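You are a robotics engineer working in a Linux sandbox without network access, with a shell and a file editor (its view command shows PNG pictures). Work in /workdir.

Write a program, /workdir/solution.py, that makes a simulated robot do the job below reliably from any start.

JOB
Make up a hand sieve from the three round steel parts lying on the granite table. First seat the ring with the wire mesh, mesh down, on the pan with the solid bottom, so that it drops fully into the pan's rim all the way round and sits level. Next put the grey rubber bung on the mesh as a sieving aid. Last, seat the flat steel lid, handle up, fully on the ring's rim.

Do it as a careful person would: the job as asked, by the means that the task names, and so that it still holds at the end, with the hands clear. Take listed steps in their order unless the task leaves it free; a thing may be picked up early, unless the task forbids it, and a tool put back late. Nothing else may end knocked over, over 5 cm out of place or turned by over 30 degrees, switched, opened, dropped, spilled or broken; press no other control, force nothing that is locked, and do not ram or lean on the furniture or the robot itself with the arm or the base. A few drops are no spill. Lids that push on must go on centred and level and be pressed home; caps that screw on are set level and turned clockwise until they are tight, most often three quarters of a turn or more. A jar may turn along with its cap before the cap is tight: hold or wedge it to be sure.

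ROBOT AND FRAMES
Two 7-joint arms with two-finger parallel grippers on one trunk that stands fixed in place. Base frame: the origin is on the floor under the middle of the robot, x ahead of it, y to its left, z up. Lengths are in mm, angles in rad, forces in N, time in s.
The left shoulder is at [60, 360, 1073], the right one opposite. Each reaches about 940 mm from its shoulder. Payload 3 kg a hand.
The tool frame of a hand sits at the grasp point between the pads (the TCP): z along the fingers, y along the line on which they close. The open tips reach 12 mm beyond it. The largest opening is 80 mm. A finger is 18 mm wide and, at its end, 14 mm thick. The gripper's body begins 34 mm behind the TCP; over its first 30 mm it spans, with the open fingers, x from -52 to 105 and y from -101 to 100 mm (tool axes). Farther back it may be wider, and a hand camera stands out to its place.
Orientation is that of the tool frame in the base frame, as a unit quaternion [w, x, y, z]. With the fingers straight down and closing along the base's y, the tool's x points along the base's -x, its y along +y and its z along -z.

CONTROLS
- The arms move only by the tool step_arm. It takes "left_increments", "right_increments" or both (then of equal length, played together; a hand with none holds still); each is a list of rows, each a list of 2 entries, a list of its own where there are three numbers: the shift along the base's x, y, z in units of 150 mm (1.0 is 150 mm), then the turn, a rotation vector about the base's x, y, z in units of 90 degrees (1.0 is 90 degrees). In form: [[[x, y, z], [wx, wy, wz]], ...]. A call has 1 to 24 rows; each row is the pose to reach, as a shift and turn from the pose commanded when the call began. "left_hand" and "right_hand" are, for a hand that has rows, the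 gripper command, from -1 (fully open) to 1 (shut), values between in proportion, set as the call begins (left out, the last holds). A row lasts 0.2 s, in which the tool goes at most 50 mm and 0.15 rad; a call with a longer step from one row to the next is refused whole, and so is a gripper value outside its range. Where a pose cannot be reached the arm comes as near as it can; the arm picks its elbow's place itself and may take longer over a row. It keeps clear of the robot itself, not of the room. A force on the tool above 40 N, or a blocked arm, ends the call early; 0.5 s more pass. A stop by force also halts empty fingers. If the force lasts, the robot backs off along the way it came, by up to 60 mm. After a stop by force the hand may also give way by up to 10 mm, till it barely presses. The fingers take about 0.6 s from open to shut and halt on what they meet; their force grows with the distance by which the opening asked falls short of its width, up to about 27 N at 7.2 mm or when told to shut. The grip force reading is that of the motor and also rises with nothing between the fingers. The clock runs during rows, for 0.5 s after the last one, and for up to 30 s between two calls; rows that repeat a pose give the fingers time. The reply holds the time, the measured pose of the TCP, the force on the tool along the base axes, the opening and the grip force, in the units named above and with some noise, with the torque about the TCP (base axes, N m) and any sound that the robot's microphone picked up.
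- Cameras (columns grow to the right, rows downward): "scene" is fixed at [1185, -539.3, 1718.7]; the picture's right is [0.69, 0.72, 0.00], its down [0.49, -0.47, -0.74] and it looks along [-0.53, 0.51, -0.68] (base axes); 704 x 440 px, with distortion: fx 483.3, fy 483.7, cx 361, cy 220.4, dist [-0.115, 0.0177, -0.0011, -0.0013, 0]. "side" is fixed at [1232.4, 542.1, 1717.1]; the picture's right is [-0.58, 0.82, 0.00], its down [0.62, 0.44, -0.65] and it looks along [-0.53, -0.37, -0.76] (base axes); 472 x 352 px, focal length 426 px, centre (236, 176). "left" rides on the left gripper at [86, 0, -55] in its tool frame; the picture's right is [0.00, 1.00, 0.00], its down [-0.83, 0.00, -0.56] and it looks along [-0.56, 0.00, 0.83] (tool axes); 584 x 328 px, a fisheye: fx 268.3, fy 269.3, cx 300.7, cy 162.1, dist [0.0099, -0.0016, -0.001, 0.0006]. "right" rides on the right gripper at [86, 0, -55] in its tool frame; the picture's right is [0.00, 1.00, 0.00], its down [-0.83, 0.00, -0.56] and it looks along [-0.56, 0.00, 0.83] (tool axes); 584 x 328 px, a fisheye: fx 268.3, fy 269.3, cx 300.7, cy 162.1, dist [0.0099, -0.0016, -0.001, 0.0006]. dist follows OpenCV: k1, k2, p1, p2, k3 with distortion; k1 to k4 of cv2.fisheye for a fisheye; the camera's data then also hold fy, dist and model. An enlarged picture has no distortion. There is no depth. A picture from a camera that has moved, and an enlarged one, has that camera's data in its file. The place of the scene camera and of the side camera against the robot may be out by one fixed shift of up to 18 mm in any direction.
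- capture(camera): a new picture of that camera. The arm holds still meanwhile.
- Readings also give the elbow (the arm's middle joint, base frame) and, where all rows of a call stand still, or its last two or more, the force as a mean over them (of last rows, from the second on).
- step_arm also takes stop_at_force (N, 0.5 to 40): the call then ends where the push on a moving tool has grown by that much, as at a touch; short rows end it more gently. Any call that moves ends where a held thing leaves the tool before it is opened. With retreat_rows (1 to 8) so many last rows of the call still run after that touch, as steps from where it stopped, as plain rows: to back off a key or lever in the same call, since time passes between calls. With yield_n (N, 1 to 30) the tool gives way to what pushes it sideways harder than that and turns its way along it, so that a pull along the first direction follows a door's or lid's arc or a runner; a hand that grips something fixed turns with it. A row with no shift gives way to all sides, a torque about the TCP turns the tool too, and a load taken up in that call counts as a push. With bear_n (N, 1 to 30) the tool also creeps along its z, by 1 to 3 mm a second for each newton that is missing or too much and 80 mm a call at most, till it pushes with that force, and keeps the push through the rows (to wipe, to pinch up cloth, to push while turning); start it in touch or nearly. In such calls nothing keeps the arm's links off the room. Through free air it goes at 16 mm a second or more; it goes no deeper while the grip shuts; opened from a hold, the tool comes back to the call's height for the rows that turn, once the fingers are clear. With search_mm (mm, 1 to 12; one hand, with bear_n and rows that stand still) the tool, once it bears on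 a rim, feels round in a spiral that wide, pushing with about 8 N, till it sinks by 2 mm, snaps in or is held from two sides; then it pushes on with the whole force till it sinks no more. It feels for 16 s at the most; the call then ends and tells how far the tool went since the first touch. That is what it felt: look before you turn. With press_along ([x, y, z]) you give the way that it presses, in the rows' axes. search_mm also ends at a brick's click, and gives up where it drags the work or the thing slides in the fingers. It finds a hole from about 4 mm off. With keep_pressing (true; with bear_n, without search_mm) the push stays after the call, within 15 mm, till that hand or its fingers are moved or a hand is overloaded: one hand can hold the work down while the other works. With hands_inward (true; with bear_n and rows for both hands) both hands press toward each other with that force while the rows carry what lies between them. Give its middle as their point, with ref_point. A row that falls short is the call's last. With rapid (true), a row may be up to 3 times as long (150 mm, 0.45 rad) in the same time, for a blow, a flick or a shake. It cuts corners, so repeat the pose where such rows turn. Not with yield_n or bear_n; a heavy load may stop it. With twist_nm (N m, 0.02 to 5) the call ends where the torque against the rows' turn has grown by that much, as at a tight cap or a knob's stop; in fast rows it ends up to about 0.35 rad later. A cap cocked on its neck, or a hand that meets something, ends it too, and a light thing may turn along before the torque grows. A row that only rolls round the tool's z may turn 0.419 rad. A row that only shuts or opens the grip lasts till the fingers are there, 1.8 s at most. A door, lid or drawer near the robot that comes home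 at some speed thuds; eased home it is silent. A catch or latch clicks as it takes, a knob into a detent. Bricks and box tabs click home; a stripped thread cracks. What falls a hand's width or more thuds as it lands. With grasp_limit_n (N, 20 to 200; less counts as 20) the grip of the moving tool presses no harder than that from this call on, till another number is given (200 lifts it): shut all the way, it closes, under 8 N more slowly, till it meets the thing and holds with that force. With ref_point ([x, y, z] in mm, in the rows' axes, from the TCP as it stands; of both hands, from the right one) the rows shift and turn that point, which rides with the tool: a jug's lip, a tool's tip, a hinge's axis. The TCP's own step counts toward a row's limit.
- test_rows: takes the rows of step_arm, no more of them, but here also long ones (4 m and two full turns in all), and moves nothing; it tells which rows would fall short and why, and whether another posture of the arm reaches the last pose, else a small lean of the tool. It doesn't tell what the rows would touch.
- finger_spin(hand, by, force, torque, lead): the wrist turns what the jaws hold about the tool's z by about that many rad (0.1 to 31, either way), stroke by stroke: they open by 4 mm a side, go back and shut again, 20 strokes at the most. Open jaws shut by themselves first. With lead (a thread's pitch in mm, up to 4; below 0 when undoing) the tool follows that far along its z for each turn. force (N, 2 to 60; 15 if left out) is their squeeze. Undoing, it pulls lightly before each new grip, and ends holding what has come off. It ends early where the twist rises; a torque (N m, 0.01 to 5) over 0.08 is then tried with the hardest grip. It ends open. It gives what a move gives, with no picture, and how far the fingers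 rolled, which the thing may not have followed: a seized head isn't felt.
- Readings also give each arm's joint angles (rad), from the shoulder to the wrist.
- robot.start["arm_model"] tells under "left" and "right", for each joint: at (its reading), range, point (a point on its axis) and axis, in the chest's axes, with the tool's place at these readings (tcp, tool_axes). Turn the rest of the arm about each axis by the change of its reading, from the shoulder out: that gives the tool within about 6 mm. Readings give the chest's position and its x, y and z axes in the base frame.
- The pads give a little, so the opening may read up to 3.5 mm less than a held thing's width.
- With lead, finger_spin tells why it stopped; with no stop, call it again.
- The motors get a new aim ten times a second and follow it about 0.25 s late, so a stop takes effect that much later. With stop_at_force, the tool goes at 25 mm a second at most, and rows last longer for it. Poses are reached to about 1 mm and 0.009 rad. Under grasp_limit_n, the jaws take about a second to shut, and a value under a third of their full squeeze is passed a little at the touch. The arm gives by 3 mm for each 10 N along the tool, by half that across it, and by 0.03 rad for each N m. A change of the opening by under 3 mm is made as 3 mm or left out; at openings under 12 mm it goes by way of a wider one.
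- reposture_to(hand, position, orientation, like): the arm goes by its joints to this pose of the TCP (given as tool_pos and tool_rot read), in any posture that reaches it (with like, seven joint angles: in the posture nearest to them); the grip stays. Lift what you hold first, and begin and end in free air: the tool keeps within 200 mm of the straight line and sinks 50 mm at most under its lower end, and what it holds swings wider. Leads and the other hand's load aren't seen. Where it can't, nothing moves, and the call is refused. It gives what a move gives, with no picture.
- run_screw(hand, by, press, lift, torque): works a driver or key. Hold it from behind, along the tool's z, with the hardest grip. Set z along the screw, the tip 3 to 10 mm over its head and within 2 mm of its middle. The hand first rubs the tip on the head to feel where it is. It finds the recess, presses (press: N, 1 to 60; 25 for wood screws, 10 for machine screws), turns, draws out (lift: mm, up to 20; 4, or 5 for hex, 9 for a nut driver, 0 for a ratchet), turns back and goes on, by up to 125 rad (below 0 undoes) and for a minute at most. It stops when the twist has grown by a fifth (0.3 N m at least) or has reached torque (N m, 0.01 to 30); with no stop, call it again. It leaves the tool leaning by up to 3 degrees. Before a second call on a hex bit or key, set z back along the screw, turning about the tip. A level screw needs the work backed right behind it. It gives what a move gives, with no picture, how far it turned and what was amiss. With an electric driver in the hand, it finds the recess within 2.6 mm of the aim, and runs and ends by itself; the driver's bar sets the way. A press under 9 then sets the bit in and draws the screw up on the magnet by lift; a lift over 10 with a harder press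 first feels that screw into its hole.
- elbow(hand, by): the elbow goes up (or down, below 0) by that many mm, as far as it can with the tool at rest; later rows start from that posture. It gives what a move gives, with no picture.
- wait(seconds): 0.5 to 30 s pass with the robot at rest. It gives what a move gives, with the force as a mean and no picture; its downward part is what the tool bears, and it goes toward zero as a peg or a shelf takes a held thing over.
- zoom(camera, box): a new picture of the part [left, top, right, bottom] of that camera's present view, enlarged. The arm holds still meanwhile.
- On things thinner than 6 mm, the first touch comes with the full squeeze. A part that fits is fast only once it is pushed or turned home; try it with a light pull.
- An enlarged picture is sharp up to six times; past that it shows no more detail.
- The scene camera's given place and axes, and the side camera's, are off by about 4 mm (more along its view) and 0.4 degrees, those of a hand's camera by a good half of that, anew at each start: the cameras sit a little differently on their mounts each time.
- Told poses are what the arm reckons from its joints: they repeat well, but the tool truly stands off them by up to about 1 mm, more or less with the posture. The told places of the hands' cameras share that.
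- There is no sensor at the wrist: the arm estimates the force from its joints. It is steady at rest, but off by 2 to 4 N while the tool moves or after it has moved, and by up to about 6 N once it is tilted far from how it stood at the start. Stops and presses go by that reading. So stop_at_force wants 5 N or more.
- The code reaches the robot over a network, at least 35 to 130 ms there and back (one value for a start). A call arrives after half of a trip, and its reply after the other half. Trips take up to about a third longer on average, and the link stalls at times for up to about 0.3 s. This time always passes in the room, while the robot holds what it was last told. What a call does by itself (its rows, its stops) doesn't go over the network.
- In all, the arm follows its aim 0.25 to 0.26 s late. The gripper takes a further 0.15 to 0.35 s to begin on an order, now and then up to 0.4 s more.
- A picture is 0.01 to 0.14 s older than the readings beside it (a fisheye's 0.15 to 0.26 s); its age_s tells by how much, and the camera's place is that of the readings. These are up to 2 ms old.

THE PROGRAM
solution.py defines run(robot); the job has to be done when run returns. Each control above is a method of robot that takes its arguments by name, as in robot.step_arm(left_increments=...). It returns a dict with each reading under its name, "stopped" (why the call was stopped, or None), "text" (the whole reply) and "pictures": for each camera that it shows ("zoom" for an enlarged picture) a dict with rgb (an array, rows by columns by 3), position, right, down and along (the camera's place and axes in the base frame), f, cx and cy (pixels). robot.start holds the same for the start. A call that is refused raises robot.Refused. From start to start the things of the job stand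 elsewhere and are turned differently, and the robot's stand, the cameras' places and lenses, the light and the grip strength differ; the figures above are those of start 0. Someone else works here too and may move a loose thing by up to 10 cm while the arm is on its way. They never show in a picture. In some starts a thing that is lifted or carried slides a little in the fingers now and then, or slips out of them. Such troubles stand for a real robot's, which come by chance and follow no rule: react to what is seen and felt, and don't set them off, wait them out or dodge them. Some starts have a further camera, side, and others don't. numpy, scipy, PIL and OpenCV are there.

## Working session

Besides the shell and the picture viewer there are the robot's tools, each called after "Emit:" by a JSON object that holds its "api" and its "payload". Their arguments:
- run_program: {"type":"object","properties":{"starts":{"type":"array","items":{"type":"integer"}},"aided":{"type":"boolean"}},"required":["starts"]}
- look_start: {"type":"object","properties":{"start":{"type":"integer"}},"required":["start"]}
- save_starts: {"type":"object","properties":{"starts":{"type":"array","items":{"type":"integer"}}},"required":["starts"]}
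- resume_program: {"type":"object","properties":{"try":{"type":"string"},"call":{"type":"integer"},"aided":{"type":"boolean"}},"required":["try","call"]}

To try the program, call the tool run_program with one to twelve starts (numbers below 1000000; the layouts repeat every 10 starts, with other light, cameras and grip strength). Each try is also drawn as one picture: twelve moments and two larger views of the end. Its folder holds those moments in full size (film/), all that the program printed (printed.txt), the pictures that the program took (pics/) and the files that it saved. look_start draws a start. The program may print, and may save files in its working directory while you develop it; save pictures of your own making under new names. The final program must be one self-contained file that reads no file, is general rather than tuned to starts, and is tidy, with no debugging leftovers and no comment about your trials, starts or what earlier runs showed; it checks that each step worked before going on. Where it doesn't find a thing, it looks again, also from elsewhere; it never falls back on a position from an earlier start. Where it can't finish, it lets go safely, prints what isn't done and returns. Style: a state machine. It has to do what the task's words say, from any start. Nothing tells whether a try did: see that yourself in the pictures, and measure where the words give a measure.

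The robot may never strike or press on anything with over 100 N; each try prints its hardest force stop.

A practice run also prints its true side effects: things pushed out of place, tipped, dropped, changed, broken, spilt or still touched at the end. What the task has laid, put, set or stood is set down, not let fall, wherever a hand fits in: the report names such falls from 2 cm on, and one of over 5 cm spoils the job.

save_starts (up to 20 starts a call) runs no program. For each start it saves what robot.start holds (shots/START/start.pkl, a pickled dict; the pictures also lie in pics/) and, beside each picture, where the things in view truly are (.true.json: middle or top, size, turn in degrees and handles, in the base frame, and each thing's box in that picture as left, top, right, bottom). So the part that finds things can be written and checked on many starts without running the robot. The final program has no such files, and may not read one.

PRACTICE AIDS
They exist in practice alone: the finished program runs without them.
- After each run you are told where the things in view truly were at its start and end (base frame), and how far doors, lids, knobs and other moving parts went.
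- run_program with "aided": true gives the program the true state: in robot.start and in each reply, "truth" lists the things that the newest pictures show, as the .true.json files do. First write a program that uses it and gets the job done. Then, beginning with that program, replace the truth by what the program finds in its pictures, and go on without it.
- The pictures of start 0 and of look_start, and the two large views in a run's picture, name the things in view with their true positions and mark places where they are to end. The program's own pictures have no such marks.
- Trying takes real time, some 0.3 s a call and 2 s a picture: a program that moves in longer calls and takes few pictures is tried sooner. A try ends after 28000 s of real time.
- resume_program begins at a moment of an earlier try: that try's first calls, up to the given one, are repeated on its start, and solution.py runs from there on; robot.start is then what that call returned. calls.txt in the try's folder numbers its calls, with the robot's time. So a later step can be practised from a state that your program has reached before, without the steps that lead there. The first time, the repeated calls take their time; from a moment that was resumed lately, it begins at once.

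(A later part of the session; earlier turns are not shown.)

```bash
cd /workdir; sed -n 420,800p dev/final.py
```

```text
        for axis in (UP, -UP, *heading(TURNS[::3])) if angle else (UP,):
            rot = turn(angle * axis)
            seed = pose @ Pose(pivot - rot @ pivot - UP * slide, rot)
            if fit_round(view, kind, seed, windows=(9.0,)).support > 0.25:
                fit = fit_round(view, kind, seed, windows=(9.0, 6.0, 4.0, 2.0, 1.2))
                if fit.support - 0.3 * angle_between(fit.pose, pose) > merit:
                    best, merit = fit, fit.support - 0.3 * angle_between(fit.pose, pose)
        if merit > 0.85:
            break
    return best


def floor_texture(view, pose, hidden_by=()):
    """The contrast of fine detail on the floor inside a rim; None if too little of it shows."""
    grid, eye = disc(-UP * MESH_DEPTH, 86.0, 3.0), pose.to_local(view.camera.pos)
    at_rim = grid + (eye - grid) * MESH_DEPTH / (eye[2] + MESH_DEPTH)
    points = pose.to_base(grid[np.hypot(*at_rim[:, :2].T) < 88.0])
    points = points[view.sees(points, hidden_by)]
    if len(points) < 300:
        return None
    blur = 4.0 * view.focal[0] / np.linalg.norm(pose.pos - view.camera.pos)
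    smooth = cv2.GaussianBlur(view.grey, (0, 0), blur)
    detail = np.abs(view.grey - smooth) / (smooth + 10.0)
    return float(np.median(view.sample(detail, view.project(points))))


def find_handle(view, lid):
    """The lid's pose with its x axis turned to the handle."""
    angles, radii = np.radians(np.arange(360.0)), HANDLE_OFFSET + np.arange(-12.0, 13.0)
    along = np.linspace(-0.85, 0.85, 21) * HANDLE_HALF_LENGTH
    radial, tangent = heading(angles)[:, None, None], heading(angles + math.pi / 2)[:, None, None]
    bars = lid.to_base(radial * radii[:, None, None] + tangent * along[:, None] + UP * HANDLE_RISE)
    pixels, seen = view.project(bars), view.sees(bars[:, len(radii) // 2])[:, None]
    strength = view.edge_strength(pixels, normal(np.gradient(pixels, axis=2)))
    strength = (strength * seen).sum(axis=2) / np.maximum(seen.sum(axis=2), 14)
    middle = np.abs(radii - HANDLE_OFFSET) <= 5.0
    score = np.ptp(strength[:, middle], axis=1) / 2 - np.abs(strength[:, [0, -1]]).min(axis=1)
    score = np.convolve(np.pad(score, 2, mode="wrap"), [1, 2, 3, 2, 1], "valid")
    return Pose(lid.pos, lid.rot @ turn(UP * angles[np.argmax(score)]))


def bung_scores(view, middles, axis):
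    """How well the bung's outline, with a smooth grey inside, fits at each of these places."""
    sight = middles - view.camera.pos
    side = unit(np.cross(axis, sight))[:, None]
    away = np.cross(side, axis) * -np.sign(sight @ axis)[:, None, None]
    arc, rise = np.linspace(0.0, math.pi, 9)[:, None], np.linspace(1.0, -1.0, 7)[1:-1, None]
    flank = side * (RADIUS["bung"] + (BUNG_TOP_RADIUS - RADIUS["bung"]) * (rise + 1) / 2)
    end, rim = axis * HEIGHT["bung"] / 2, np.cos(arc) * side + np.sin(arc) * away
    shape = np.concatenate([end + BUNG_TOP_RADIUS * rim, end * rise - flank,
                            -end - RADIUS["bung"] * rim, end * rise[::-1] + flank[:, ::-1]], axis=1)
    pixels = view.project(middles[:, None] + shape)
    middle = pixels.mean(axis=1, keepdims=True)
    inward = normal(np.roll(pixels, -1, axis=1) - np.roll(pixels, 1, axis=1))
    inward *= np.sign(((middle - pixels) * inward).sum(axis=2, keepdims=True))
    strength = view.edge_strength(pixels, inward)
    inside = view.sample(view.rgb, middle + 0.6 * (pixels - middle))
    brightness = inside.mean(axis=(1, 2)) + 10.0
    roughness = np.abs(np.diff(inside.mean(axis=2), axis=1)).mean(axis=1) / brightness
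    colour = np.ptp(inside.mean(axis=1), axis=1) / brightness
    flaws = [3.0 * (roughness - 0.07), 2.0 * (colour - 0.2)]
    if view.fisheye is not None:
        # Only a plain picture tells grey from white: an enlarged one is exposed for the granite.
        flaws.append((brightness - 225.0) / 100.0)
    return np.maximum(strength, -0.75 * strength).mean(axis=1) - np.maximum(flaws, 0.0).sum(axis=0)


def bung_candidates(view, places, lying=False, hidden_by=(), count=4):
    """The best sightings of the bung resting on these points of a level surface."""
    middles = places + UP * (RADIUS["bung"] - 1.0 if lying else HEIGHT["bung"] / 2)
    central = unit(middles - view.camera.pos) @ view.camera.axis > math.cos(math.radians(52.0))
    middles = middles[central & view.sees(middles, hidden_by, margin=6.0)]
    if len(middles) == 0:
        return []

    def axis(angle):
        return unit(heading(angle) - BUNG_TAPER * UP) if lying else UP

    angles, batches = TURNS if lying else [0.0], np.array_split(middles, 1 + len(middles) // 5000)
    scores = np.array([np.concatenate([bung_scores(view, batch, axis(angle)) for batch in batches])
                       for angle in angles])
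    found = []
    for _ in range(count):
        which, index = np.unravel_index(np.argmax(scores), scores.shape)
        angle, middle = angles[which], middles[index]
        for step in 0.75, 0.25:
            nearby = disc(middle, 5.0 * step, step)
            angles_near = angle + 0.1 * step * np.array([0.0, -1.0, 1.0] if lying else [0.0])
            fine = np.array([bung_scores(view, nearby, axis(near)) for near in angles_near])
            which, index = np.unravel_index(np.argmax(fine), fine.shape)
            angle, middle = angles_near[which], nearby[index]
        found.append(Sighting(Pose(middle, tipping(axis(angle))), float(fine.max())))
        scores[:, np.linalg.norm(middles - middle, axis=1) < 15.0] = -1.0
    return sorted(found, key=lambda sighting: -sighting.support)


def patch_on_mesh(view, ring):
    """The smoothest bung-sized patch on the ring's mesh, and how much smoother it is than that."""
    eye, mesh_z, free = view.camera.pos, ring.pos[2] - MESH_DEPTH, WALL_RADIUS - 12.0
    middles = ring.to_base(disc(UP * (HEIGHT["bung"] / 2 - MESH_DEPTH), free, 3.0))
    middles = middles[view.sees(middles, [("ring", ring)], margin=8.0)]
    behind = eye + (middles - eye) * (mesh_z - eye[2]) / (middles[:, 2:] - eye[2])
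    middles = middles[np.linalg.norm((behind - ring.pos)[:, :2], axis=1) < free]
    if len(middles) < 200:
        return Sighting(ring, 0.0)
    scale = np.linalg.norm(view.project(ring.pos + view.camera.rot[:, 0]) - view.project(ring.pos))
    smooth = cv2.GaussianBlur(view.grey, (0, 0), 0.7 * scale)
    detail = np.hypot(*np.gradient(smooth)) / (smooth + 10.0)
    patch = disc(np.zeros(3), 8.0, 1.0)[:, :2] * scale
    roughness = np.median(view.sample(detail, view.project(middles)[:, None] + patch), axis=1)
    best = np.argmin(roughness)
    return Sighting(level(middles[best]), 1.0 - roughness[best] / np.median(roughness))


class Clutter:
    """A map of the other things on the table: where the views don't show the bare, dark granite."""

    CELL, TALL = 4.0, 210.0
    CORNER, SHAPE = np.array([400.0, -800.0, 0.0]), (200, 400)
    SMALLEST = cv2.getStructuringElement(cv2.MORPH_ELLIPSE, (9, 9))

    def __init__(self):
        self.covered, self.bare = np.zeros(self.SHAPE), np.zeros(self.SHAPE)
        self.room, self.nearest = np.full(self.SHAPE, 1000.0), np.zeros(self.SHAPE, int)
        self.top = 0.0

    def add(self, view, parts, table_z):
        cells = self.CELL * np.mgrid[:self.SHAPE[0], :self.SHAPE[1], :1][..., 0].transpose(1, 2, 0)
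        cells += self.CORNER + UP * table_z
        colour = view.sample(cv2.blur(view.rgb, (3, 3)), view.project(cells))
        seen = view.sees(cells, parts, margin=6.0) & (unit(view.camera.pos - cells)[..., 2] > 0.55)
        beside = np.min([np.linalg.norm((cells - pose.pos)[..., :2], axis=-1) - RADIUS[kind]
                         for kind, pose in parts], axis=0) < 60.0
        if np.count_nonzero(seen & beside) < 300:
            return
        ratio = (colour + 20.0) / (np.median(colour[seen & beside], axis=0) + 20.0)
        granite = ratio.max(axis=2) < np.minimum(1.55, 1.3 * ratio.min(axis=2))
        # The parts stand in the front row: nearer than they are, the views show only the floor.
        behind = cells[..., 0] > min(pose.pos[0] for _, pose in parts)
        # Pure white counts for little, since it may be a lamp's reflection in the granite.
        self.covered += (seen & behind & ~granite) * np.where(colour.min(axis=2) > 240.0, 0.2, 1.0)
        self.bare += seen & granite
        taken = (self.covered > self.bare).astype(np.uint8)
        taken = cv2.morphologyEx(taken, cv2.MORPH_OPEN, self.SMALLEST)
        outside, self.nearest = cv2.distanceTransformWithLabels(1 - taken, cv2.DIST_L2, 5)
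        self.room = self.CELL * (outside - cv2.distanceTransform(taken, cv2.DIST_L2, 5))
        self.top = table_z + self.TALL

    def intrusions(self, points, clearance):
        """For each thing, how far the points come inside this clearance round it."""
        index = np.round((points - self.CORNER)[:, :2] / self.CELL).astype(int)
        index = tuple(np.clip(index, 0, np.array(self.SHAPE) - 1).T)
        room, things = np.maximum(self.room[index], points[:, 2] - self.top), self.nearest[index]
        return [clearance - room[things == thing].min()
                for thing in np.unique(things[room < clearance])]


# ------------------------------------------------------------------------------------ motion

MAX_STRETCH = 708.0
MAX_ROLL = math.radians(145.0)


def stretch(hand, tool):
    """How far the wrist is from the shoulder with the tool at this pose."""
    to_flange = tool.pos - 207.0 * tool.axis - SHOULDER[hand]
    along = to_flange @ tool.axis
    return math.hypot(along, np.linalg.norm(to_flange - along * tool.axis) - 88.0)


def wrist_roll(hand, tool):
    """The tool's turn about the vertical, from the middle of what the wrist allows."""
    closing = (tipping(-tool.axis).T @ tool.rot)[:, 1]
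    middle = bearing(tool.pos - SHOULDER[hand]) - SIDE[hand] * math.pi / 4
    return wrap(bearing(closing) - math.pi / 2 - middle)


def pulled_in(hand, tool):
    """This pose, drawn toward the shoulder as far as it takes to be within reach."""
    inward = heading(bearing(SHOULDER[hand] - tool.pos))
    for _ in range(4):
        tool = tool.shifted(inward * max(0.0, stretch(hand, tool) - MAX_STRETCH))
    return tool


def attitude(yaw, lean=0.0, sideways=0.0):
    """Fingers down, turned by yaw; then leaning ahead about the closing line, or sideways."""
    return turn(UP * yaw) @ turn([sideways, 0.0, 0.0]) @ turn([0.0, -lean, 0.0]) @ FINGERS_DOWN


def camera_post(camera_pos, yaw, pitch):
    """The tool pose that puts its camera here, looking toward yaw, pitch from straight down."""
    rot = attitude(yaw, pitch - CAMERA_TILT)
    return Pose(camera_pos - rot @ CAMERA_IN_TOOL, rot)


def sweep(hand, start, goal, step, pivot=np.zeros(3), bow=0.0):
    """Poses from start to goal, turning the way the wrist allows and easing in and out.

    The pivot, a point in the tool frame, goes in a line that bows so far toward the robot.
    """
    yaw = wrist_roll(hand, goal) - wrist_roll(hand, start)
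    yaw += wrap(bearing(goal.pos - SHOULDER[hand]) - bearing(start.pos - SHOULDER[hand]))
    rest = turn_vector(start.rot.T @ turn(-UP * yaw) @ goal.rot)
    first, last = start.to_base(pivot), goal.to_base(pivot)
    angle = abs(yaw) + np.linalg.norm(rest)
    length = np.linalg.norm(last - first) + angle * np.linalg.norm(pivot) + 2.0 * bow
    speeds = np.ones(max(1, math.ceil(max(length / step, angle / 0.13))))
    if length > 60.0:
        speeds = np.concatenate([[0.35, 0.7], speeds[1:], [0.7, 0.35]])
    poses = []
    for share in np.cumsum(speeds) / speeds.sum():
        rot = turn(UP * yaw * share) @ start.rot @ turn(rest * share)
        place = first + (last - first) * share - (bow * math.sin(math.pi * share), 0.0, 0.0)
        poses.append(Pose(place - rot @ pivot, rot))
    return poses


class Arms:
    """The robot's controls in terms of absolute poses."""

    ROWS_PER_CALL = 24

    def __init__(self, robot):
        self.robot = robot
        self.reading = robot.start
        self.aim = {hand: self.tool(hand) for hand in HANDS}
        self.mount_errors = {hand: [] for hand in HANDS}

    def _call(self, control, **arguments):
        try:
            return getattr(self.robot, control)(**arguments)
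        except self.robot.Refused as refusal:
            raise Setback(f"{control} was refused: {refusal}") from refusal

    def tool(self, hand):
        w, x, y, z = self.reading[hand + "_tool_rot"]
        return Pose(np.array(self.reading[hand + "_tool_pos"], float),
                    Rotation.from_quat([x, y, z, w]).as_matrix())

    def opening(self, hand):
        return self.reading[hand + "_gripper_width"]

    def route(self, hand, goals, step=35.0, **options):
        """The way from the present aim through the goals, kept within reach."""
        poses, start = [], self.aim[hand]
        for goal in goals:
            poses += sweep(hand, start, goal, step, **options)
            start = goal
        return [pulled_in(hand, pose) for pose in poses]

    def _rows(self, hand, poses):
        aim = self.aim[hand]
        return [[((pose.pos - aim.pos) / 150.0).tolist(),
                 (turn_vector(pose.rot @ aim.rot.T) / (math.pi / 2)).tolist()] for pose in poses]

    def play(self, routes, openings=None, **options):
        """Follow the routes, one for each hand named. Returns why it stopped early, or None."""
        count = max(len(route) for route in routes.values())
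        routes = {hand: route + route[-1:] * (count - len(route)) for hand, route in routes.items()}
        for first in range(0, count, self.ROWS_PER_CALL):
            pieces = {hand: route[first:][:self.ROWS_PER_CALL] for hand, route in routes.items()}
            for hand, poses in pieces.items():
                options[hand + "_increments"] = self._rows(hand, poses)
                if openings and hand in openings:
                    options[hand + "_hand"] = 1.0 - 2.0 * openings[hand] / WIDE_OPEN
            self.reading = self._call("step_arm", **options)
            stopped = self.reading["stopped"]
            for hand, poses in pieces.items():
                aim, tool = poses[-1], self.tool(hand)
                missed = np.linalg.norm(tool.pos - aim.pos) > 8.0 or angle_between(tool, aim) > 0.06
                self.aim[hand] = tool if self.reading["stopped"] or missed else aim
                if missed and not stopped:
                    stopped = f"the {hand} arm fell short of its goal"
            if stopped:
                return stopped
        return None

    def follow(self, routes, openings=None):
        """Follow the routes to their ends and come to rest there."""
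        stopped = self.play({hand: route + route[-1:] for hand, route in routes.items()}, openings)
        if stopped:
            raise Setback(stopped)

    def move(self, hand, *goals, **options):
        self.follow({hand: self.route(hand, goals, **options)})

    def feel(self, hand, goal, step, force):
        """Creep toward the goal. Returns why it stopped before it, or None."""
        return self.play({hand: sweep(hand, self.aim[hand], goal, step)}, stop_at_force=force)

    def set_fingers(self, hand, opening):
        self.play({hand: [self.aim[hand]] * 4}, {hand: opening})

    def _view(self, hand, picture, calibrate=False):
        """The picture as a View, with the camera put where it truly sits on its mount."""
        view = View(picture, [(self.tool(each), self.opening(each)) for each in HANDS])
        errors = self.mount_errors[hand]
        if calibrate:
            errors.append(mount_error(view, self.tool(hand), self.opening(hand)))
        if errors:
            shift, _ = max(errors, key=lambda error: error[1])
            view.camera = view.camera.shifted(view.camera.rot @ shift)
        return view

    def look(self, hand, calibrate=False):
        return self._view(hand, self._call("capture", camera=hand)["pictures"][hand], calibrate)

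    def enlarge(self, hand, view, middle, radius, half_height):
        """A closer view of an upright cylinder of space, from where the hand took this view."""
        circle, rise = middle + radius * heading(OUTLINE_ANGLES), UP * half_height
        pixels = view.project(np.concatenate([circle - rise, circle + rise]))
        low = np.clip(pixels.min(axis=0), 0, view.size - 40)
        high = np.clip(pixels.max(axis=0), low + 40, view.size)
        box = [int(edge) for edge in (*low, *high)]
        return self._view(hand, self._call("zoom", camera=hand, box=box)["pictures"]["zoom"])


# ------------------------------------------------------------------------------------- scene

MESH_TEXTURE = 0.02
MIN_SUPPORT = 0.8
MIN_HELD_SUPPORT = 0.72
MIN_FOOT_SUPPORT = 0.7
MIN_BUNG_SUPPORT = 0.7
MIN_KNOWN_BUNG_SUPPORT = 0.5
MIN_PATCH_SUPPORT = 0.6


def seat_rise(kind):
    """How far a seated part's origin lies above its base's."""
    return HEIGHT[kind] - SKIRT_DEPTH


def seat_error(kind, pose, base):
    """How a part misses its seat: (offset sideways, widest gap round the rim)."""
    local = base.inverse() @ pose
    return math.hypot(*local.pos[:2]), local.pos[2] - seat_rise(kind) + WALL_RADIUS * local.tilt


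class Scene:
    """What is known of the table: its height, where the parts lie, and the other things."""

    def __init__(self):
        self.parts = {}
        self.clutter = Clutter()
        self.heights = []        # the table's height, as each measured part gave it
        self.stacked = False     # whether the ring has been seated, so that the pan goes with it

    @property
    def table_z(self):
        return float(np.median(self.heights)) if self.heights else NOMINAL_TABLE_Z

    def without(self, *kinds):
        return [(kind, pose) for kind, pose in self.parts.items() if kind not in kinds]

    def is_known_at(self, kind, place, tolerance):
        return kind in self.parts and flat_distance(place, self.parts[kind].pos) < tolerance

    def map_clutter(self, view):
        self.clutter.add(view, self.without(), self.table_z)

    def rest_heights(self, kind):
        """The heights at which a round part can lie level: on the table, and in its seat."""
        heights = [self.table_z + HEIGHT[kind]]
        if kind != "pan":
            heights.append(self.rest_heights(BASE[kind])[-1] + seat_rise(kind))
        return heights

    def _level_planes(self, kind):
        heights = self.rest_heights(kind)
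        if not self.heights:
            heights = heights[0] + np.arange(-40.0, 41.0, 20.0)
        return [level([700.0, 0.0, height]) for height in heights]

    def _sloping_planes(self, kind):
        """Planes for a part that has come to lie on its base, or to lean on it."""
        if BASE.get(kind) not in self.parts:
            return []
        base, planes = self.parts[BASE[kind]], []
        for tilt, angle, slack in product((0.12, 0.3, 0.48, 0.66), TURNS[::2], (-15.0, 5.0)):
```

```bash
cd /workdir; sed -n 800,1130p dev/final.py
```

```text
        for tilt, angle, slack in product((0.12, 0.3, 0.48, 0.66), TURNS[::2], (-15.0, 5.0)):
            rise = HEIGHT[kind] / math.cos(tilt) + WALL_RADIUS * math.tan(tilt) + slack
            planes.append(Pose(base.pos + UP * rise, tipping(UP + math.tan(tilt) * heading(angle))))
        return planes

    def _could_rest(self, kind, pose):
        """Whether a part can lie like this: level on the table, or propped up by another."""
        clear, others = lowest(kind, pose) - self.table_z, self.without(kind, "bung")
        middle = pose.to_base(-UP * HEIGHT[kind] / 2)
        if (self.heights and clear < -18.0 or pose.tilt > 0.9
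                or any(body_distance(*other, middle) < -15.0 for other in others)):
            return False
        underside = pose.to_base(disc(-UP * HEIGHT[kind], RADIUS[kind], 8.0))
        gap = min((body_distance(*other, underside).min() for other in others), default=math.inf)
        on_table = pose.tilt < 0.25 and (clear < 18.0 or not self.heights)
        return gap > -25.0 and (on_table or gap < 15.0)

    def _looks_like(self, kind, view, pose, hidden_by):
        """Whether a circle has mesh inside if and only if it is the ring.

        One that is partly hidden can only bear out what is known already.
        """
        shown = view.sees(pose.to_base(RADIUS[kind] * heading(TURNS)), hidden_by).mean()
        texture = floor_texture(view, pose, hidden_by)
        if texture is None or shown < 0.6:
            return shown > 0.4 and self.is_known_at(kind, pose.pos, 15.0)
        return (texture > MESH_TEXTURE) == (kind == "ring")

    def find_round(self, kind, views, fallen=False):
        """Look for the pan, the ring or the lid, level or, if it may have fallen, also tilted."""
        hidden_by = [part for part in self.without(kind, "bung") if part[0] != BASE.get(kind)]
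        edges, freedoms = "rim" if kind == "ring" else kind, 3 if kind == "pan" else 5
        known = [self.parts[kind]] if kind in self.parts else []
        sloping = known + self._sloping_planes(kind) if fallen else []
        for planes, count in (self._level_planes(kind), 6), (sloping, 2):
            found = []
            for view in views:
                for seed in known + circle_candidates(view, kind, planes, count)[:30]:
                    fit = fit_round(view, edges, seed, freedoms, hidden_by)
                    if (fit.support >= MIN_SUPPORT and self._could_rest(kind, fit.pose)
                            and self._looks_like(kind, view, fit.pose, hidden_by)):
                        distance = np.linalg.norm(fit.pose.pos - view.camera.pos)
                        found.append((fit.support - distance / 2000.0, fit.pose, view))
            if found:
                _, pose, view = max(found, key=lambda item: item[0])
                self.record(kind, find_handle(view, pose) if kind == "lid" else pose)
                return True
        return False

    def record(self, kind, pose):
        """Note a round part's measured pose, made exact where it lies level as it should."""
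        seated = kind == "ring" and self.stacked
        rest = -1 if seated else 0
        excess = pose.pos[2] - self.rest_heights(kind)[rest]
        if pose.tilt < (0.1 if seated else 0.03) and (abs(excess) < 15.0 or not self.heights):
            self.heights.append(self.table_z + excess)
            pose = level(pose.pos, bearing(pose.rot[:, 0]) if kind == "lid" else 0.0)
            pose = pose.at_height(self.rest_heights(kind)[rest])
            if seated:
                self.parts["pan"] = pose.shifted(-UP * seat_rise(kind))
        elif seated:
            self.stacked = False
        self.parts[kind] = pose

    def bung_places(self, middle, radius, spacing):
        """The points within this radius on which the bung could rest: on the table or the lid."""
        places = disc(middle * (1, 1, 0) + UP * self.table_z, radius, spacing)
        places = places[np.abs(places[:, 0] - self.parts["pan"].pos[0]) < 250.0]
        for kind, pose in self.without("bung"):
            distance = np.linalg.norm((places - pose.pos)[:, :2], axis=1)
            if kind == "lid":
                places[distance < RADIUS[kind], 2] = pose.pos[2]
            else:
                places = places[distance > RADIUS[kind] + 8.0]
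        return places


# ---------------------------------------------------------------------------------- planning

OPENING = {"ring": 36.0, "bung": 48.0, "lid": 26.0}
LOOK_RISE = {"ring": 90.0, "bung": 80.0, "lid": 110.0}
CARRY_RISE = {"ring": SKIRT_DEPTH + 35.0, "bung": MESH_DEPTH + 25.0, "lid": SKIRT_DEPTH + 35.0}
RING_GRIP_DEPTH = 20.0
RETREATS = (0.0, 15.0, 30.0, 45.0, 60.0)


@dataclass(frozen=True)
class Plan:
    """Which hand takes a part: the tool's pose on the part, where it takes it and sets it down."""
    hand: str
    grip: Pose
    pick: Pose
    drop: Pose

    def resembles(self, hand, pick):
        return (hand == self.hand and flat_distance(pick.pos, self.pick.pos) < 45.0
                and angle_between(pick, self.pick) < 0.45)


def watch_post(hand, base):
    """Where a hand's camera watches the base from its own side."""
    angle = SIDE[hand] * math.radians(118.0)
    place = base.pos * (1, 1, 0) + 290.0 * heading(angle) + UP * 1250.0
    return camera_post(place, angle + math.pi, math.radians(50.0))


def crowding(hand, tool, base):
    """How far a hand at this pose intrudes on the other hand's watch post."""
    wrist = tool.pos - 200.0 * tool.axis
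    return max(0.0, 240.0 - flat_distance(wrist, watch_post(OTHER[hand], base).pos))


def hand_points(opening):
    """Points all over the hand's surface, in the tool frame."""
    points = []
    for low, high in hand_boxes(opening):
        ticks = [np.linspace(a, b, 2 + int((b - a) / 16.0)) for a, b in zip(low, high)]
        grid = np.stack(np.meshgrid(*ticks), axis=-1).reshape(-1, 3)
        points.append(grid[np.any((grid == low) | (grid == high), axis=1)])
    return np.concatenate(points)


def fingertip_depth(rot, opening):
    """How far the fingers' lowest corner lies under the TCP."""
    return np.abs(rot[2]) @ (9.0, opening / 2 + 14.0, FINGERTIP)


def leans(most):
    return np.arange(-most, most + 0.01, 0.15)


def picks(kind, pose):
    """The ways to take a part, as (cost, tool pose)."""
    if kind == "ring":
        for angle, flip in product(TURNS, (-1, 1)):
            place = WALL_RADIUS * heading(angle) - RING_GRIP_DEPTH * UP
            yield 0.0, pose @ Pose(place, attitude(angle + flip * math.pi / 2))
    elif kind == "lid":
        # Pads that hold the handle's corner, bar and leg together, keep the lid from drooping.
        corner = np.array([HANDLE_OFFSET, HANDLE_HALF_LENGTH - 3.0, HANDLE_RISE - 3.0])
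        for flip, end, lean in product((-1, 1), (-1, 1), leans(0.6)):
            rot, place = attitude(flip * math.pi / 2, lean), corner * (1, end, 1)
            place += rot[:, 2] * (fingertip_depth(rot, OPENING[kind]) - place[2]) / rot[2, 2]
            yield 12.0 * abs(lean), pose @ Pose(place, rot)
    else:
        standing = pose.tilt < math.pi / 4
        yaws = TURNS if standing else bearing(pose.axis) + np.array([0.0, math.pi])
        for yaw, lean, sideways in product(yaws, leans(0.9), leans(0.3)):
            rot = attitude(yaw, lean, sideways)
            tool = Pose(pose.pos + (UP * 5.0 if standing else 0.0) - 6.0 * rot[:, 2], rot)
            floor = lowest(kind, pose) + 3.0 + fingertip_depth(rot, OPENING[kind])
            yield 3.0 * abs(lean) + 12.0 * abs(sideways), tool.at_height(max(tool.pos[2], floor))


def drops(kind, hand, grip, base):
    """The ways to set a part down on its base with this grip, as (cost, tool pose)."""
    if kind != "bung":
        for angle in TURNS:
            yield 0.0, level(base.pos + UP * seat_rise(kind), angle) @ grip
        return
    inward = heading(bearing(SHOULDER[hand] - base.pos))
    for yaw, lean in product(TURNS[::2], leans(0.3)):
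        bung = Pose(base.pos, attitude(yaw, lean) @ grip.rot.T)
        bung = bung.shifted(UP * (base.pos[2] - MESH_DEPTH - lowest(kind, bung)))
        cost, tool = 3.0 * min(bung.tilt, math.pi / 2 - bung.tilt), bung @ grip
        for offset, short in product((0.0, 25.0, 45.0, 60.0), (0.0, 6.0, 12.0)):
            yield cost + offset / 40.0 + short / 4.0, tool.shifted(offset * inward + short * UP)


def cheapest(options, extra_cost, count=1):
    """The few best of the (cost, option) pairs, once the dearer extra cost is added to each."""
    best = []
    for cost, option in sorted(options, key=lambda pair: pair[0]):
        if cost >= (best[-1][0] if len(best) == count else math.inf):
            break
        best.append((cost + extra_cost(option), option))
        best = sorted(best, key=lambda pair: pair[0])[:count]
    return [pair for pair in best if pair[0] < math.inf]


class Planner:
    """Chooses how to handle one part, by reach, by room, and by what has failed before."""

    def __init__(self, scene, kind, failed):
        self.scene, self.kind, self.failed = scene, kind, failed
        self.points = hand_points(OPENING[kind])

    @property
    def base(self):
        return self.scene.parts[BASE[self.kind]]

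    def _arm_cost(self, hand, tool, rise, before):
        """The cost of a pose to the arm, which comes from before and has to rise above it."""
        reach = max(stretch(hand, tool), stretch(hand, tool.shifted(UP * rise)))
        if reach > MAX_STRETCH or abs(roll := wrist_roll(hand, tool)) > MAX_ROLL:
            return math.inf
        tried = sum(np.linalg.norm(tool.pos - pose.pos) < 30.0 and angle_between(tool, pose) < 0.3
                    for pose in self.failed)
        return (max(0.0, reach - 680.0) / 12.0 + 2.0 * max(0.0, abs(roll) - 1.9) + 4.0 * tried
                + 0.4 * abs(roll - wrist_roll(hand, before)))

    def _clutter_cost(self, points):
        depths = self.scene.clutter.intrusions(points, 25.0)
        return sum(1.5 * (depth / 10.0) ** 2 for depth in depths)

    def _watch_cost(self, hand, tool):
        """The cost of being in the way of the other hand, and of its view of the part's edge."""
        cost = crowding(hand, tool, self.base) / 30.0
        if self.kind == "bung":
            return cost
        eye = watch_post(OTHER[hand], self.base).to_base(CAMERA_IN_TOOL)
        edge = UP * seat_rise(self.kind) + RADIUS[self.kind] * heading(OUTLINE_ANGLES)
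        hidden = hidden_by_hand(eye, self.base.pos + edge, tool, 0.0, 2.0).mean()
        return cost + 20.0 * max(0.0, hidden - 0.25) if hidden < 0.5 else math.inf

    def _room_cost(self, tool, worked_on, ignored):
        """The cost of what stands close to the hand. It may come near the part worked on."""
        points, body = tool.to_base(self.points), self.points[:, 2] < -34.0
        cost = self._clutter_cost(points)
        rooms = [(points[body, 2].min() - self.scene.table_z, 20.0)]
        for kind, pose in self.scene.without(*ignored):
            tested = points[body] if kind == self.kind else points
            rooms.append((body_distance(kind, pose, tested, hollow=True).min(),
                          8.0 if kind in worked_on else 25.0))
        if min(room for room, _ in rooms) < 2.0:
            return math.inf
        return cost + sum(6.0 * max(0.0, 1.0 - room / wanted) ** 2 + 10.0 * (room < wanted / 4)
                          for room, wanted in rooms)

    def _best_drop(self, hand, grip, before):
        """The best (cost, tool pose) for setting the part down, or None."""
        options = [(cost + self._arm_cost(hand, tool, CARRY_RISE[self.kind] - 15.0, before), tool)
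                   for cost, tool in drops(self.kind, hand, grip, self.base)]
        best = cheapest(options, lambda tool: self._watch_cost(hand, tool) + self._room_cost(
            tool, ("ring", "pan"), (self.kind, "bung")))
        return best[0] if best else None

    def best_plan(self, aims, begun=None):
        """The cheapest plan, or None. One that is begun is not given up for a small gain."""
        pose, plans = self.scene.parts[self.kind], []
        for hand in HANDS:
            options = [(cost + self._arm_cost(hand, tool, 30.0, aims[hand])
                        + (2.0 if begun and not begun.resembles(hand, tool) else 0.0), tool)
                       for cost, tool in picks(self.kind, pose)]
            for cost, pick in cheapest(options, lambda tool: self._room_cost(tool, [self.kind], []),
                                       count=4 if self.kind == "bung" else 24):
                grip = pose.inverse() @ pick
                if drop := self._best_drop(hand, grip, pick):
                    crossing = max(0.0, SIDE[hand] * (self.base.pos[1] - pose.pos[1])) / 50.0
                    plans.append((cost + drop[0] + crossing, Plan(hand, grip, pick, drop[1])))
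        return min(plans, key=lambda pair: pair[0])[1] if plans else None

    def best_drag(self, aims):
        """How to draw the lid well beside its base: (hand, tool pose on its face, shift), or None."""
        lid, options = self.scene.parts["lid"], []
        x, y, _ = lid.pos - self.base.pos
        shift = np.array([min(0.0, -20.0 - x), math.copysign(max(0.0, 340.0 - abs(y)), y), 0.0])
        for hand, yaw in product(HANDS, TURNS):
            tool = Pose(lid.pos + UP * FINGERTIP, attitude(yaw))
            options.append((self._arm_cost(hand, tool, 30.0, aims[hand])
                            + self._arm_cost(hand, tool.shifted(shift), 30.0, tool), (hand, tool)))
        best = cheapest(options, lambda option: self._room_cost(option[1], ["lid"], []))
        return (*best[0][1], shift) if best and np.linalg.norm(shift) > 10.0 else None

    def revised_plan(self, plan, grip, before):
        """The plan, with the set-down chosen anew for the grip that the hand turned out to have."""
        drop = self._best_drop(plan.hand, grip, before)
        if drop is None:
            raise Setback("as it hangs in the fingers, it cannot be brought to its place")
        return Plan(plan.hand, grip, plan.pick, drop[1])

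    def _load_cost(self, plan, tool):
        """The cost of what stands close to the hand and its load."""
        edge = RADIUS[self.kind] * heading(TURNS) + UP * span(self.kind)[0]
        points = np.concatenate([self.points, plan.grip.to_local(edge)])
        return self._clutter_cost(tool.to_base(points))

    def sighting_pose(self, plan):
        """The tool's pose that holds the part beside its base, on the way there."""
        over, middle = plan.drop.shifted(UP * CARRY_RISE[self.kind]), plan.grip.inverse().pos
        apart = RADIUS["pan"] + RADIUS[self.kind] + 20.0
        x, y, _ = plan.pick.to_base(middle) - self.base.pos
        beside = self.base.pos + apart * np.array([x / max(apart, abs(y)), SIDE[plan.hand], 0.0])
        tool = over.shifted((beside - over.to_base(middle)) * (1, 1, 0))
        poses = {back: tool.shifted((-back, 0.0, 0.0)) for back in RETREATS}
        return poses[min(poses, key=lambda back: back / 60.0 + self._load_cost(plan, poses[back]))]

    def carrying_route(self, arms, plan, goal):
        """The way for the hand and its load, bowed clear of the things behind the parts."""
        routes = {bow: arms.route(plan.hand, [goal], 25.0, pivot=plan.grip.inverse().pos, bow=bow)
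                  for bow in RETREATS}
        return routes[min(routes, key=lambda bow: bow / 60.0 + max(
            self._load_cost(plan, tool) for tool in routes[bow][len(routes[bow]) // 6:]))]


# ----------------------------------------------------------------------------------- the job

STEPS = {"ring": "seat the mesh ring on the pan", "bung": "put the bung on the mesh",
         "lid": "seat the lid on the ring"}
HELD_WIDTH = {"ring": (2.0, 8.0), "bung": (12.0, 28.0), "lid": (1.5, 7.0)}
TRAVEL_HEIGHT = 250.0
MAX_SETBACKS = 10
MAX_VISITS = 10

# Where the left camera looks over the table from: x, y, yaw and pitch. The right one mirrors it.
SURVEY_POSTS = ((520.0, 230.0, 0.0, 0.49), (600.0, 420.0, -0.4, 0.35),
                (680.0, 190.0, 0.0, 0.15), (450.0, 330.0, 0.2, 0.5))
WAITING_POST = (400.0, 450.0, 0.2, 0.5)


class State(Enum):
    """The states of the job, each named after the method of Job that carries it out."""
    SURVEY = "survey"
    APPROACH = "approach"
    DRAG = "drag"
    GRASP = "grasp"
    SIGHT = "sight"
    ALIGN = "align"
    SEAT = "seat"
    PLACE = "place"
    RELEASE = "release"
    VERIFY = "verify"
    RECOVER = "recover"
    GIVE_UP = "give_up"
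    END = "end"


def survey_post(hand, x, y, yaw, pitch):
    return camera_post(np.array([x, SIDE[hand] * y, 1250.0]), SIDE[hand] * yaw, pitch)
```

```bash
cd /workdir; sed -n 1130,1480p dev/final.py
```

```text
class Job:
    """The state machine. Each state's method does its work and returns the next state."""

    def __init__(self, robot):
        self.arms, self.scene = Arms(robot), Scene()
        self.todo = list(STEPS)
        self.setbacks, self.visits, self.failed = 0, [], []
        self.plan = None
        self.load = None         # the held part's pose in the tool frame
        self.grip_width = 0.0    # how far apart the fingers stood when they took it
        self.watch_view = None   # the other hand's plain view from its watch post
        self.base_seen = None    # the base's pose as measured from there, by its rim
        self.foot_seen = None    # the pan's pose as measured from there, by its foot

    @property
    def kind(self):
        return self.todo[0]

    @property
    def base(self):
        return self.scene.parts[BASE[self.kind]]

    def run(self):
        state = State.SURVEY
        while state is not State.END:
            self.visits.append(state)
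            try:
                if self.visits.count(state) > MAX_VISITS:
                    raise Setback("repeated corrections did not settle it")
                state = getattr(self, state.value)()
            except Setback as setback:
                print(f"Setback with the {self.kind} ({state.value}): {setback}")
                state = State.END if state is State.GIVE_UP else State.RECOVER
        print("Not done: " + "; ".join(STEPS[kind] for kind in self.todo) if self.todo
              else "The hand sieve is made up.")

    # ---- states

    def survey(self):
        """Look over the table, from further posts if need be, for the part at hand and its base."""
        scene = self.scene
        for index in range(len(SURVEY_POSTS)):
            post = SURVEY_POSTS[(index + self.setbacks // 2) % len(SURVEY_POSTS)]
            self.travel({hand: survey_post(hand, *post) for hand in HANDS},
                        dict.fromkeys(HANDS, WIDE_OPEN))
            views = {hand: self.arms.look(hand, calibrate=True) for hand in HANDS}
            for kind in sorted(("ring", "pan", "lid"), key=lambda kind: kind != self.kind):
                fallen = kind == self.kind and self.setbacks > 0
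                scene.find_round(kind, views.values(), fallen)
            if "pan" not in scene.parts or "ring" not in scene.parts:
                continue
            if not scene.stacked and "ring" not in self.todo:
                self.todo.insert(0, "ring")
            if self.kind == "bung" and self.bung_on_mesh(views):
                self.todo.remove("bung")
            if "bung" in self.todo:
                self.find_bung(views, scene.parts["pan"].pos, 600.0)
            for view in views.values():
                scene.map_clutter(view)
            if self.kind in scene.parts:
                return State.APPROACH
        raise Setback("it is nowhere to be seen, or its base isn't")

    def approach(self):
        """Hover over the part and look at it closely. If that changes the plan, hover anew."""
        if self.kind not in self.scene.parts:
            return State.SURVEY
        planner = Planner(self.scene, self.kind, self.failed)
        rough = planner.best_plan(self.arms.aim)
        if rough is None:
            return State.DRAG
        hand, watcher = rough.hand, OTHER[rough.hand]
        post = (watch_post(watcher, self.base) if crowding(hand, rough.pick, self.base) < 40.0
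                else survey_post(watcher, *WAITING_POST))
        hover = self.off_part(rough.pick, LOOK_RISE[self.kind])
        self.travel({hand: hover, watcher: post}, {hand: OPENING[self.kind], watcher: WIDE_OPEN})
        view, expected = self.arms.look(hand), self.scene.parts[self.kind]
        if not (self.find_bung({hand: view}, expected.pos, 130.0) if self.kind == "bung"
                else self.scene.find_round(self.kind, [view], fallen=expected.tilt > 0.03)):
            raise Setback("it is no longer where it was seen")
        self.scene.map_clutter(view)
        self.plan = planner.best_plan(self.arms.aim, rough)
        settled = self.plan and rough.resembles(self.plan.hand, self.plan.pick)
        return State.GRASP if settled else State.APPROACH

    def drag(self):
        """Press the shut fingers on a lid that cannot be taken where it lies, and draw it clear."""
        arms, planner = self.arms, Planner(self.scene, self.kind, [])
        if self.kind != "lid" or not (drag := planner.best_drag(arms.aim)):
            raise Setback("no hand has the reach and the room to take it to its place")
        hand, press, shift = drag
        goals = {hand: press.shifted(UP * 40.0), OTHER[hand]: survey_post(OTHER[hand], *WAITING_POST)}
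        self.travel(goals, {hand: 0.0})
        touched = arms.feel(hand, press.shifted(-UP * 8.0), 2.0, 6.0)
        if touched and arms.aim[hand].pos[2] < press.pos[2] + 15.0:
            pressed = arms.aim[hand].shifted(-UP * 3.5)
            arms.move(hand, pressed, pressed.shifted(shift), step=10.0)
        del self.scene.parts["lid"]
        return State.SURVEY

    def grasp(self):
        """Feel down to the part and shut the fingers on it."""
        arms, kind, hand, pick = self.arms, self.kind, self.plan.hand, self.plan.pick
        above = [self.off_part(pick, rise) for rise in (LOOK_RISE[kind] - 20.0, 45.0)]
        arms.move(hand, *above, step=25.0)
        if arms.feel(hand, self.off_part(pick, 6.0), 5.0, 10.0):
            raise Setback("the hand met something on its way down")
        arms.feel(hand, self.off_part(pick, -7.0 if kind == "lid" else 0.0), 1.2, 6.0)
        if kind == "lid":
            # Just off the lid's face, the pads take the handle as deep as they can without rubbing.
            arms.play({hand: [self.off_part(arms.aim[hand], 1.2)]})
        arms.set_fingers(hand, 0.0)
        self.grip_width = arms.opening(hand)
        self.load = self.plan.grip.inverse()
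        self.check_hold()
        return State.SIGHT

    def sight(self):
        """Hold the part beside its base while the other hand measures both, then bring it over."""
        arms, scene, kind, hand = self.arms, self.scene, self.kind, self.plan.hand
        planner, watcher, expected = Planner(scene, kind, self.failed), OTHER[hand], self.base
        self.carry(planner.sighting_pose(self.plan))
        self.travel({watcher: watch_post(watcher, expected)})
        scene.parts[kind] = self.held()
        self.watch_view = arms.look(watcher)
        if not scene.find_round(BASE[kind], [self.watch_view]):
            raise Setback(f"the {BASE[kind]} is no longer where it was seen")
        if kind != "ring" and not scene.stacked:
            raise Setback("the ring no longer sits in the pan")
        moved = flat_distance(self.base.pos, expected.pos) > 25.0
        if kind != "bung" and not moved:
            self.measure_base()
            self.measure_sag()
        self.plan = planner.revised_plan(self.plan, self.load.inverse(), arms.aim[hand])
        if moved:
            return State.SIGHT
        self.carry(self.plan.drop.shifted(UP * CARRY_RISE[kind]))
        return State.PLACE if kind == "bung" else State.ALIGN

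    def align(self):
        """Measure the held part against the rim below, and correct the hand's pose for it."""
        arms, kind, hand = self.arms, self.kind, self.plan.hand
        part = self.measure(self.held())
        self.load = arms.aim[hand].inverse() @ part
        if self.base_seen is None or angle_between(self.load.inverse(), self.plan.grip) > 0.12:
            return State.SIGHT
        offset, gap = seat_error(kind, part, self.base_seen)
        tilt = (self.base_seen.inverse() @ part).tilt
        if offset < 1.5 and tilt < 0.015 and gap < SKIRT_DEPTH + 10.0:
            return State.SEAT
        rise = SKIRT_DEPTH + 5.0 if offset < 10.0 and tilt < 0.04 else CARRY_RISE[kind]
        arms.move(hand, self.seat_pose(rise), step=12.0, pivot=self.load.pos)
        self.check_hold()
        return State.ALIGN

    def seat(self):
        """Lower the part until it bears. If it then rides on the rim, lift it off again."""
        arms, hand = self.arms, self.plan.hand
        arms.move(hand, self.seat_pose(SKIRT_DEPTH + 3.0))
        arms.feel(hand, self.seat_pose(-5.0), 1.5, 7.0)
        part = self.measure(self.held())
        self.load = arms.aim[hand].inverse() @ part
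        if self.base_seen is not None and self.sits(part, 5.0):
            return State.RELEASE
        self.check_hold()
        arms.move(hand, arms.aim[hand].shifted(UP * (SKIRT_DEPTH + 10.0)), step=10.0)
        return State.ALIGN

    def place(self):
        """Lower the bung until it stands on the mesh."""
        arms, hand, drop = self.arms, self.plan.hand, self.plan.drop
        arms.move(hand, drop.shifted(UP * 30.0), step=15.0)
        touched = (arms.feel(hand, drop.shifted(UP * 6.0), 4.0, 8.0)
                   or arms.feel(hand, drop.shifted(-UP * 8.0), 1.5, 6.0))
        if arms.aim[hand].pos[2] > drop.pos[2] + 15.0:
            raise Setback("the hand met something on its way down")
        self.check_hold()
        if not touched:
            foot = fit_round(self.watch(), "foot", self.scene.parts["pan"], 2)
            if foot.support < MIN_FOOT_SUPPORT:
                raise Setback("the mesh is no longer under it")
        return State.RELEASE

    def release(self):
        hand = self.plan.hand
        self.scene.parts[self.kind] = self.held()
        self.let_go()
        self.travel({hand: watch_post(hand, self.base)})
        return State.VERIFY

    def verify(self):
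        """With the hands clear, see that the part lies as it should."""
        scene, kind = self.scene, self.kind
        if kind == "bung":
            if not self.bung_on_mesh({hand: self.arms.look(hand) for hand in HANDS}):
                raise Setback("it does not show on the mesh")
        else:
            part = self.measure(scene.parts[kind])
            if self.base_seen is None or not self.sits(part, 3.5):
                raise Setback("it does not sit fully in the rim")
            if kind == "ring":
                scene.stacked = True
                scene.record(kind, level(part.pos))
        self.todo.pop(0)
        self.visits, self.failed, self.plan = [], [], None
        return State.APPROACH if self.todo else State.END

    def recover(self):
        """Set down what is still held, let go of it, and start over unless it is hopeless."""
        self.setbacks += 1
        self.visits = []
        if self.plan:
            self.failed.append(self.arms.aim[self.plan.hand])
        for action in self.carry_back, self.set_down, self.let_go:
            try:
                if self.load is not None:
                    action()
            except Setback as setback:
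                print(f"While letting go of the {self.kind}: {setback}")
        self.scene.parts.pop(self.kind, None)
        self.plan = self.load = None
        return State.SURVEY if self.setbacks < MAX_SETBACKS else State.GIVE_UP

    def give_up(self):
        """Take the empty hands away from the table."""
        self.travel({hand: survey_post(hand, *WAITING_POST) for hand in HANDS})
        return State.END

    # ---- helpers

    def way_to(self, hand, goal):
        """An empty hand's route: up, across above everything on the table, and down."""
        start, height = self.arms.aim[hand], self.scene.table_z + TRAVEL_HEIGHT
        goals = [pose.at_height(height) for pose in (start, goal) if pose.pos[2] < height]
        return self.arms.route(hand, goals + [goal])

    def travel(self, goals, openings=None):
        routes = {hand: self.way_to(hand, goal) for hand, goal in goals.items()
                  if openings or np.linalg.norm(goal.pos - self.arms.aim[hand].pos) > 20.0}
        if routes:
            self.arms.follow(routes, openings)

    def off_part(self, tool, distance):
        """This tool pose, drawn back from the part along the way by which the fingers come in."""
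        way = UP if self.kind == "bung" else self.scene.parts[self.kind].axis
        return tool.shifted(distance * way)

    def find_bung(self, views, middle, radius):
        """Search the views for the bung: where it was last, then standing, then lying anywhere."""
        scene = self.scene
        if "bung" in scene.parts and any(self.confirm_bung(hand, view, scene.parts["bung"].pos)
                                         for hand, view in views.items()):
            return True
        places = scene.bung_places(middle, radius, 3.0)
        for lying in False, True:
            found = [(sighting, hand) for hand, view in views.items()
                     for sighting in bung_candidates(view, places, lying, scene.without("bung"))]
            for sighting, hand in sorted(found, key=lambda item: -item[0].support)[:3]:
                if self.confirm_bung(hand, views[hand], sighting.pose.pos):
                    return True
        return False

    def confirm_bung(self, hand, view, place):
        """Whether an enlarged view shows the bung near this place."""
        scene = self.scene
        if not view.sees(place[None], scene.without("bung"))[0]:
            return False
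        close = self.arms.enlarge(hand, view, place, 50.0, 20.0)
        nearby = scene.bung_places(place, 16.0, 1.0)
        fits = [fit for lying in (False, True)
                for fit in bung_candidates(close, nearby, lying, scene.without("bung"), count=2)]
        best = max(fits, key=lambda fit: fit.support - 0.05 * fit.pose.tilt, default=None)
        if best is None:
            return False
        known = scene.is_known_at("bung", best.pose.pos, 7.0)
        if best.support < (MIN_KNOWN_BUNG_SUPPORT if known else MIN_BUNG_SUPPORT):
            return False
        scene.parts["bung"] = best.pose
        return True

    def bung_on_mesh(self, views):
        ring = self.scene.parts["ring"]
        for hand, view in views.items():
            close = self.arms.enlarge(hand, view, ring.pos - UP * 25.0, RADIUS["ring"], 25.0)
            patch = patch_on_mesh(close, ring)
            if patch.support >= MIN_PATCH_SUPPORT:
                self.scene.parts["bung"] = patch.pose
                return True
        return False

    def carry(self, goal):
        """Take the part to this tool pose, or as far above it as keeps it clear of its base."""
        hand, planner = self.plan.hand, Planner(self.scene, self.kind, [])
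        clearance = lowest(self.kind, goal @ self.load) - self.base.pos[2]
        goal = goal.shifted(UP * max(0.0, 25.0 - clearance))
        rise = lowest(self.kind, goal @ self.load) - lowest(self.kind, self.held())
        if rise > 8.0:
            self.arms.move(hand, self.arms.aim[hand].shifted(UP * rise), step=18.0)
            self.check_hold()
        self.arms.follow({hand: planner.carrying_route(self.arms, self.plan, goal)})
        self.check_hold()

    def held(self):
        return self.arms.aim[self.plan.hand] @ self.load

    def holds_firmly(self):
        """A ring that has slid down to its bead, which is thicker than its wall, is not held so."""
        opening, (narrowest, widest) = self.arms.opening(self.plan.hand), HELD_WIDTH[self.kind]
        slid = self.kind == "ring" and opening > self.grip_width + 1.2
        return narrowest <= opening <= widest and not slid

    def check_hold(self):
        if not self.holds_firmly():
            opening = self.arms.opening(self.plan.hand)
            raise Setback(f"the fingers stand {opening:.1f} mm apart and have no firm hold of it")

    def watch(self):
        """The other hand's enlarged view of the base and the space above it."""
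        middle = self.base.pos + UP * (HEIGHT[self.kind] - 25.0) / 2
        return self.arms.enlarge(OTHER[self.plan.hand], self.watch_view, middle, 120.0,
                                 (HEIGHT[self.kind] + 105.0) / 2)

    def measure_base(self):
        """Measure the base's rim, and the pan's foot, which stays in sight under the part."""
        view, hidden_by = self.watch(), [(self.kind, self.held())]
        rim = fit_round(view, "rim", self.base, 5, hidden_by)
        if rim.support < MIN_SUPPORT:
            raise Setback(f"the {BASE[self.kind]}'s rim does not show whole")
        if rim.pose.tilt > 0.03:
            self.scene.stacked = False
            raise Setback(f"the {BASE[self.kind]} does not sit level")
        pan = rim.pose.shifted(self.scene.parts["pan"].pos - self.base.pos)
        self.base_seen, self.foot_seen = rim.pose, fit_round(view, "foot", pan, 2, hidden_by).pose

    def measure_sag(self):
        """See how the part hangs in the fingers while it is still beside its base."""
        hand, part = self.plan.hand, self.held()
        view = self.arms.enlarge(OTHER[hand], self.watch_view, part.pos - UP * 20.0, 120.0, 45.0)
        self.load = self.arms.aim[hand].inverse() @ self.locate(view, part)

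    def locate(self, view, expected):
        fit = refit_held(view, self.kind, expected, self.plan.grip.pos)
        if fit.support < MIN_HELD_SUPPORT:
            raise Setback("it does not show where it should be")
        return fit.pose

    def measure(self, expected):
        """The part's pose as seen from the watch post. Also follows the base, or loses it."""
        view = self.watch()
        part = self.locate(view, expected)
```

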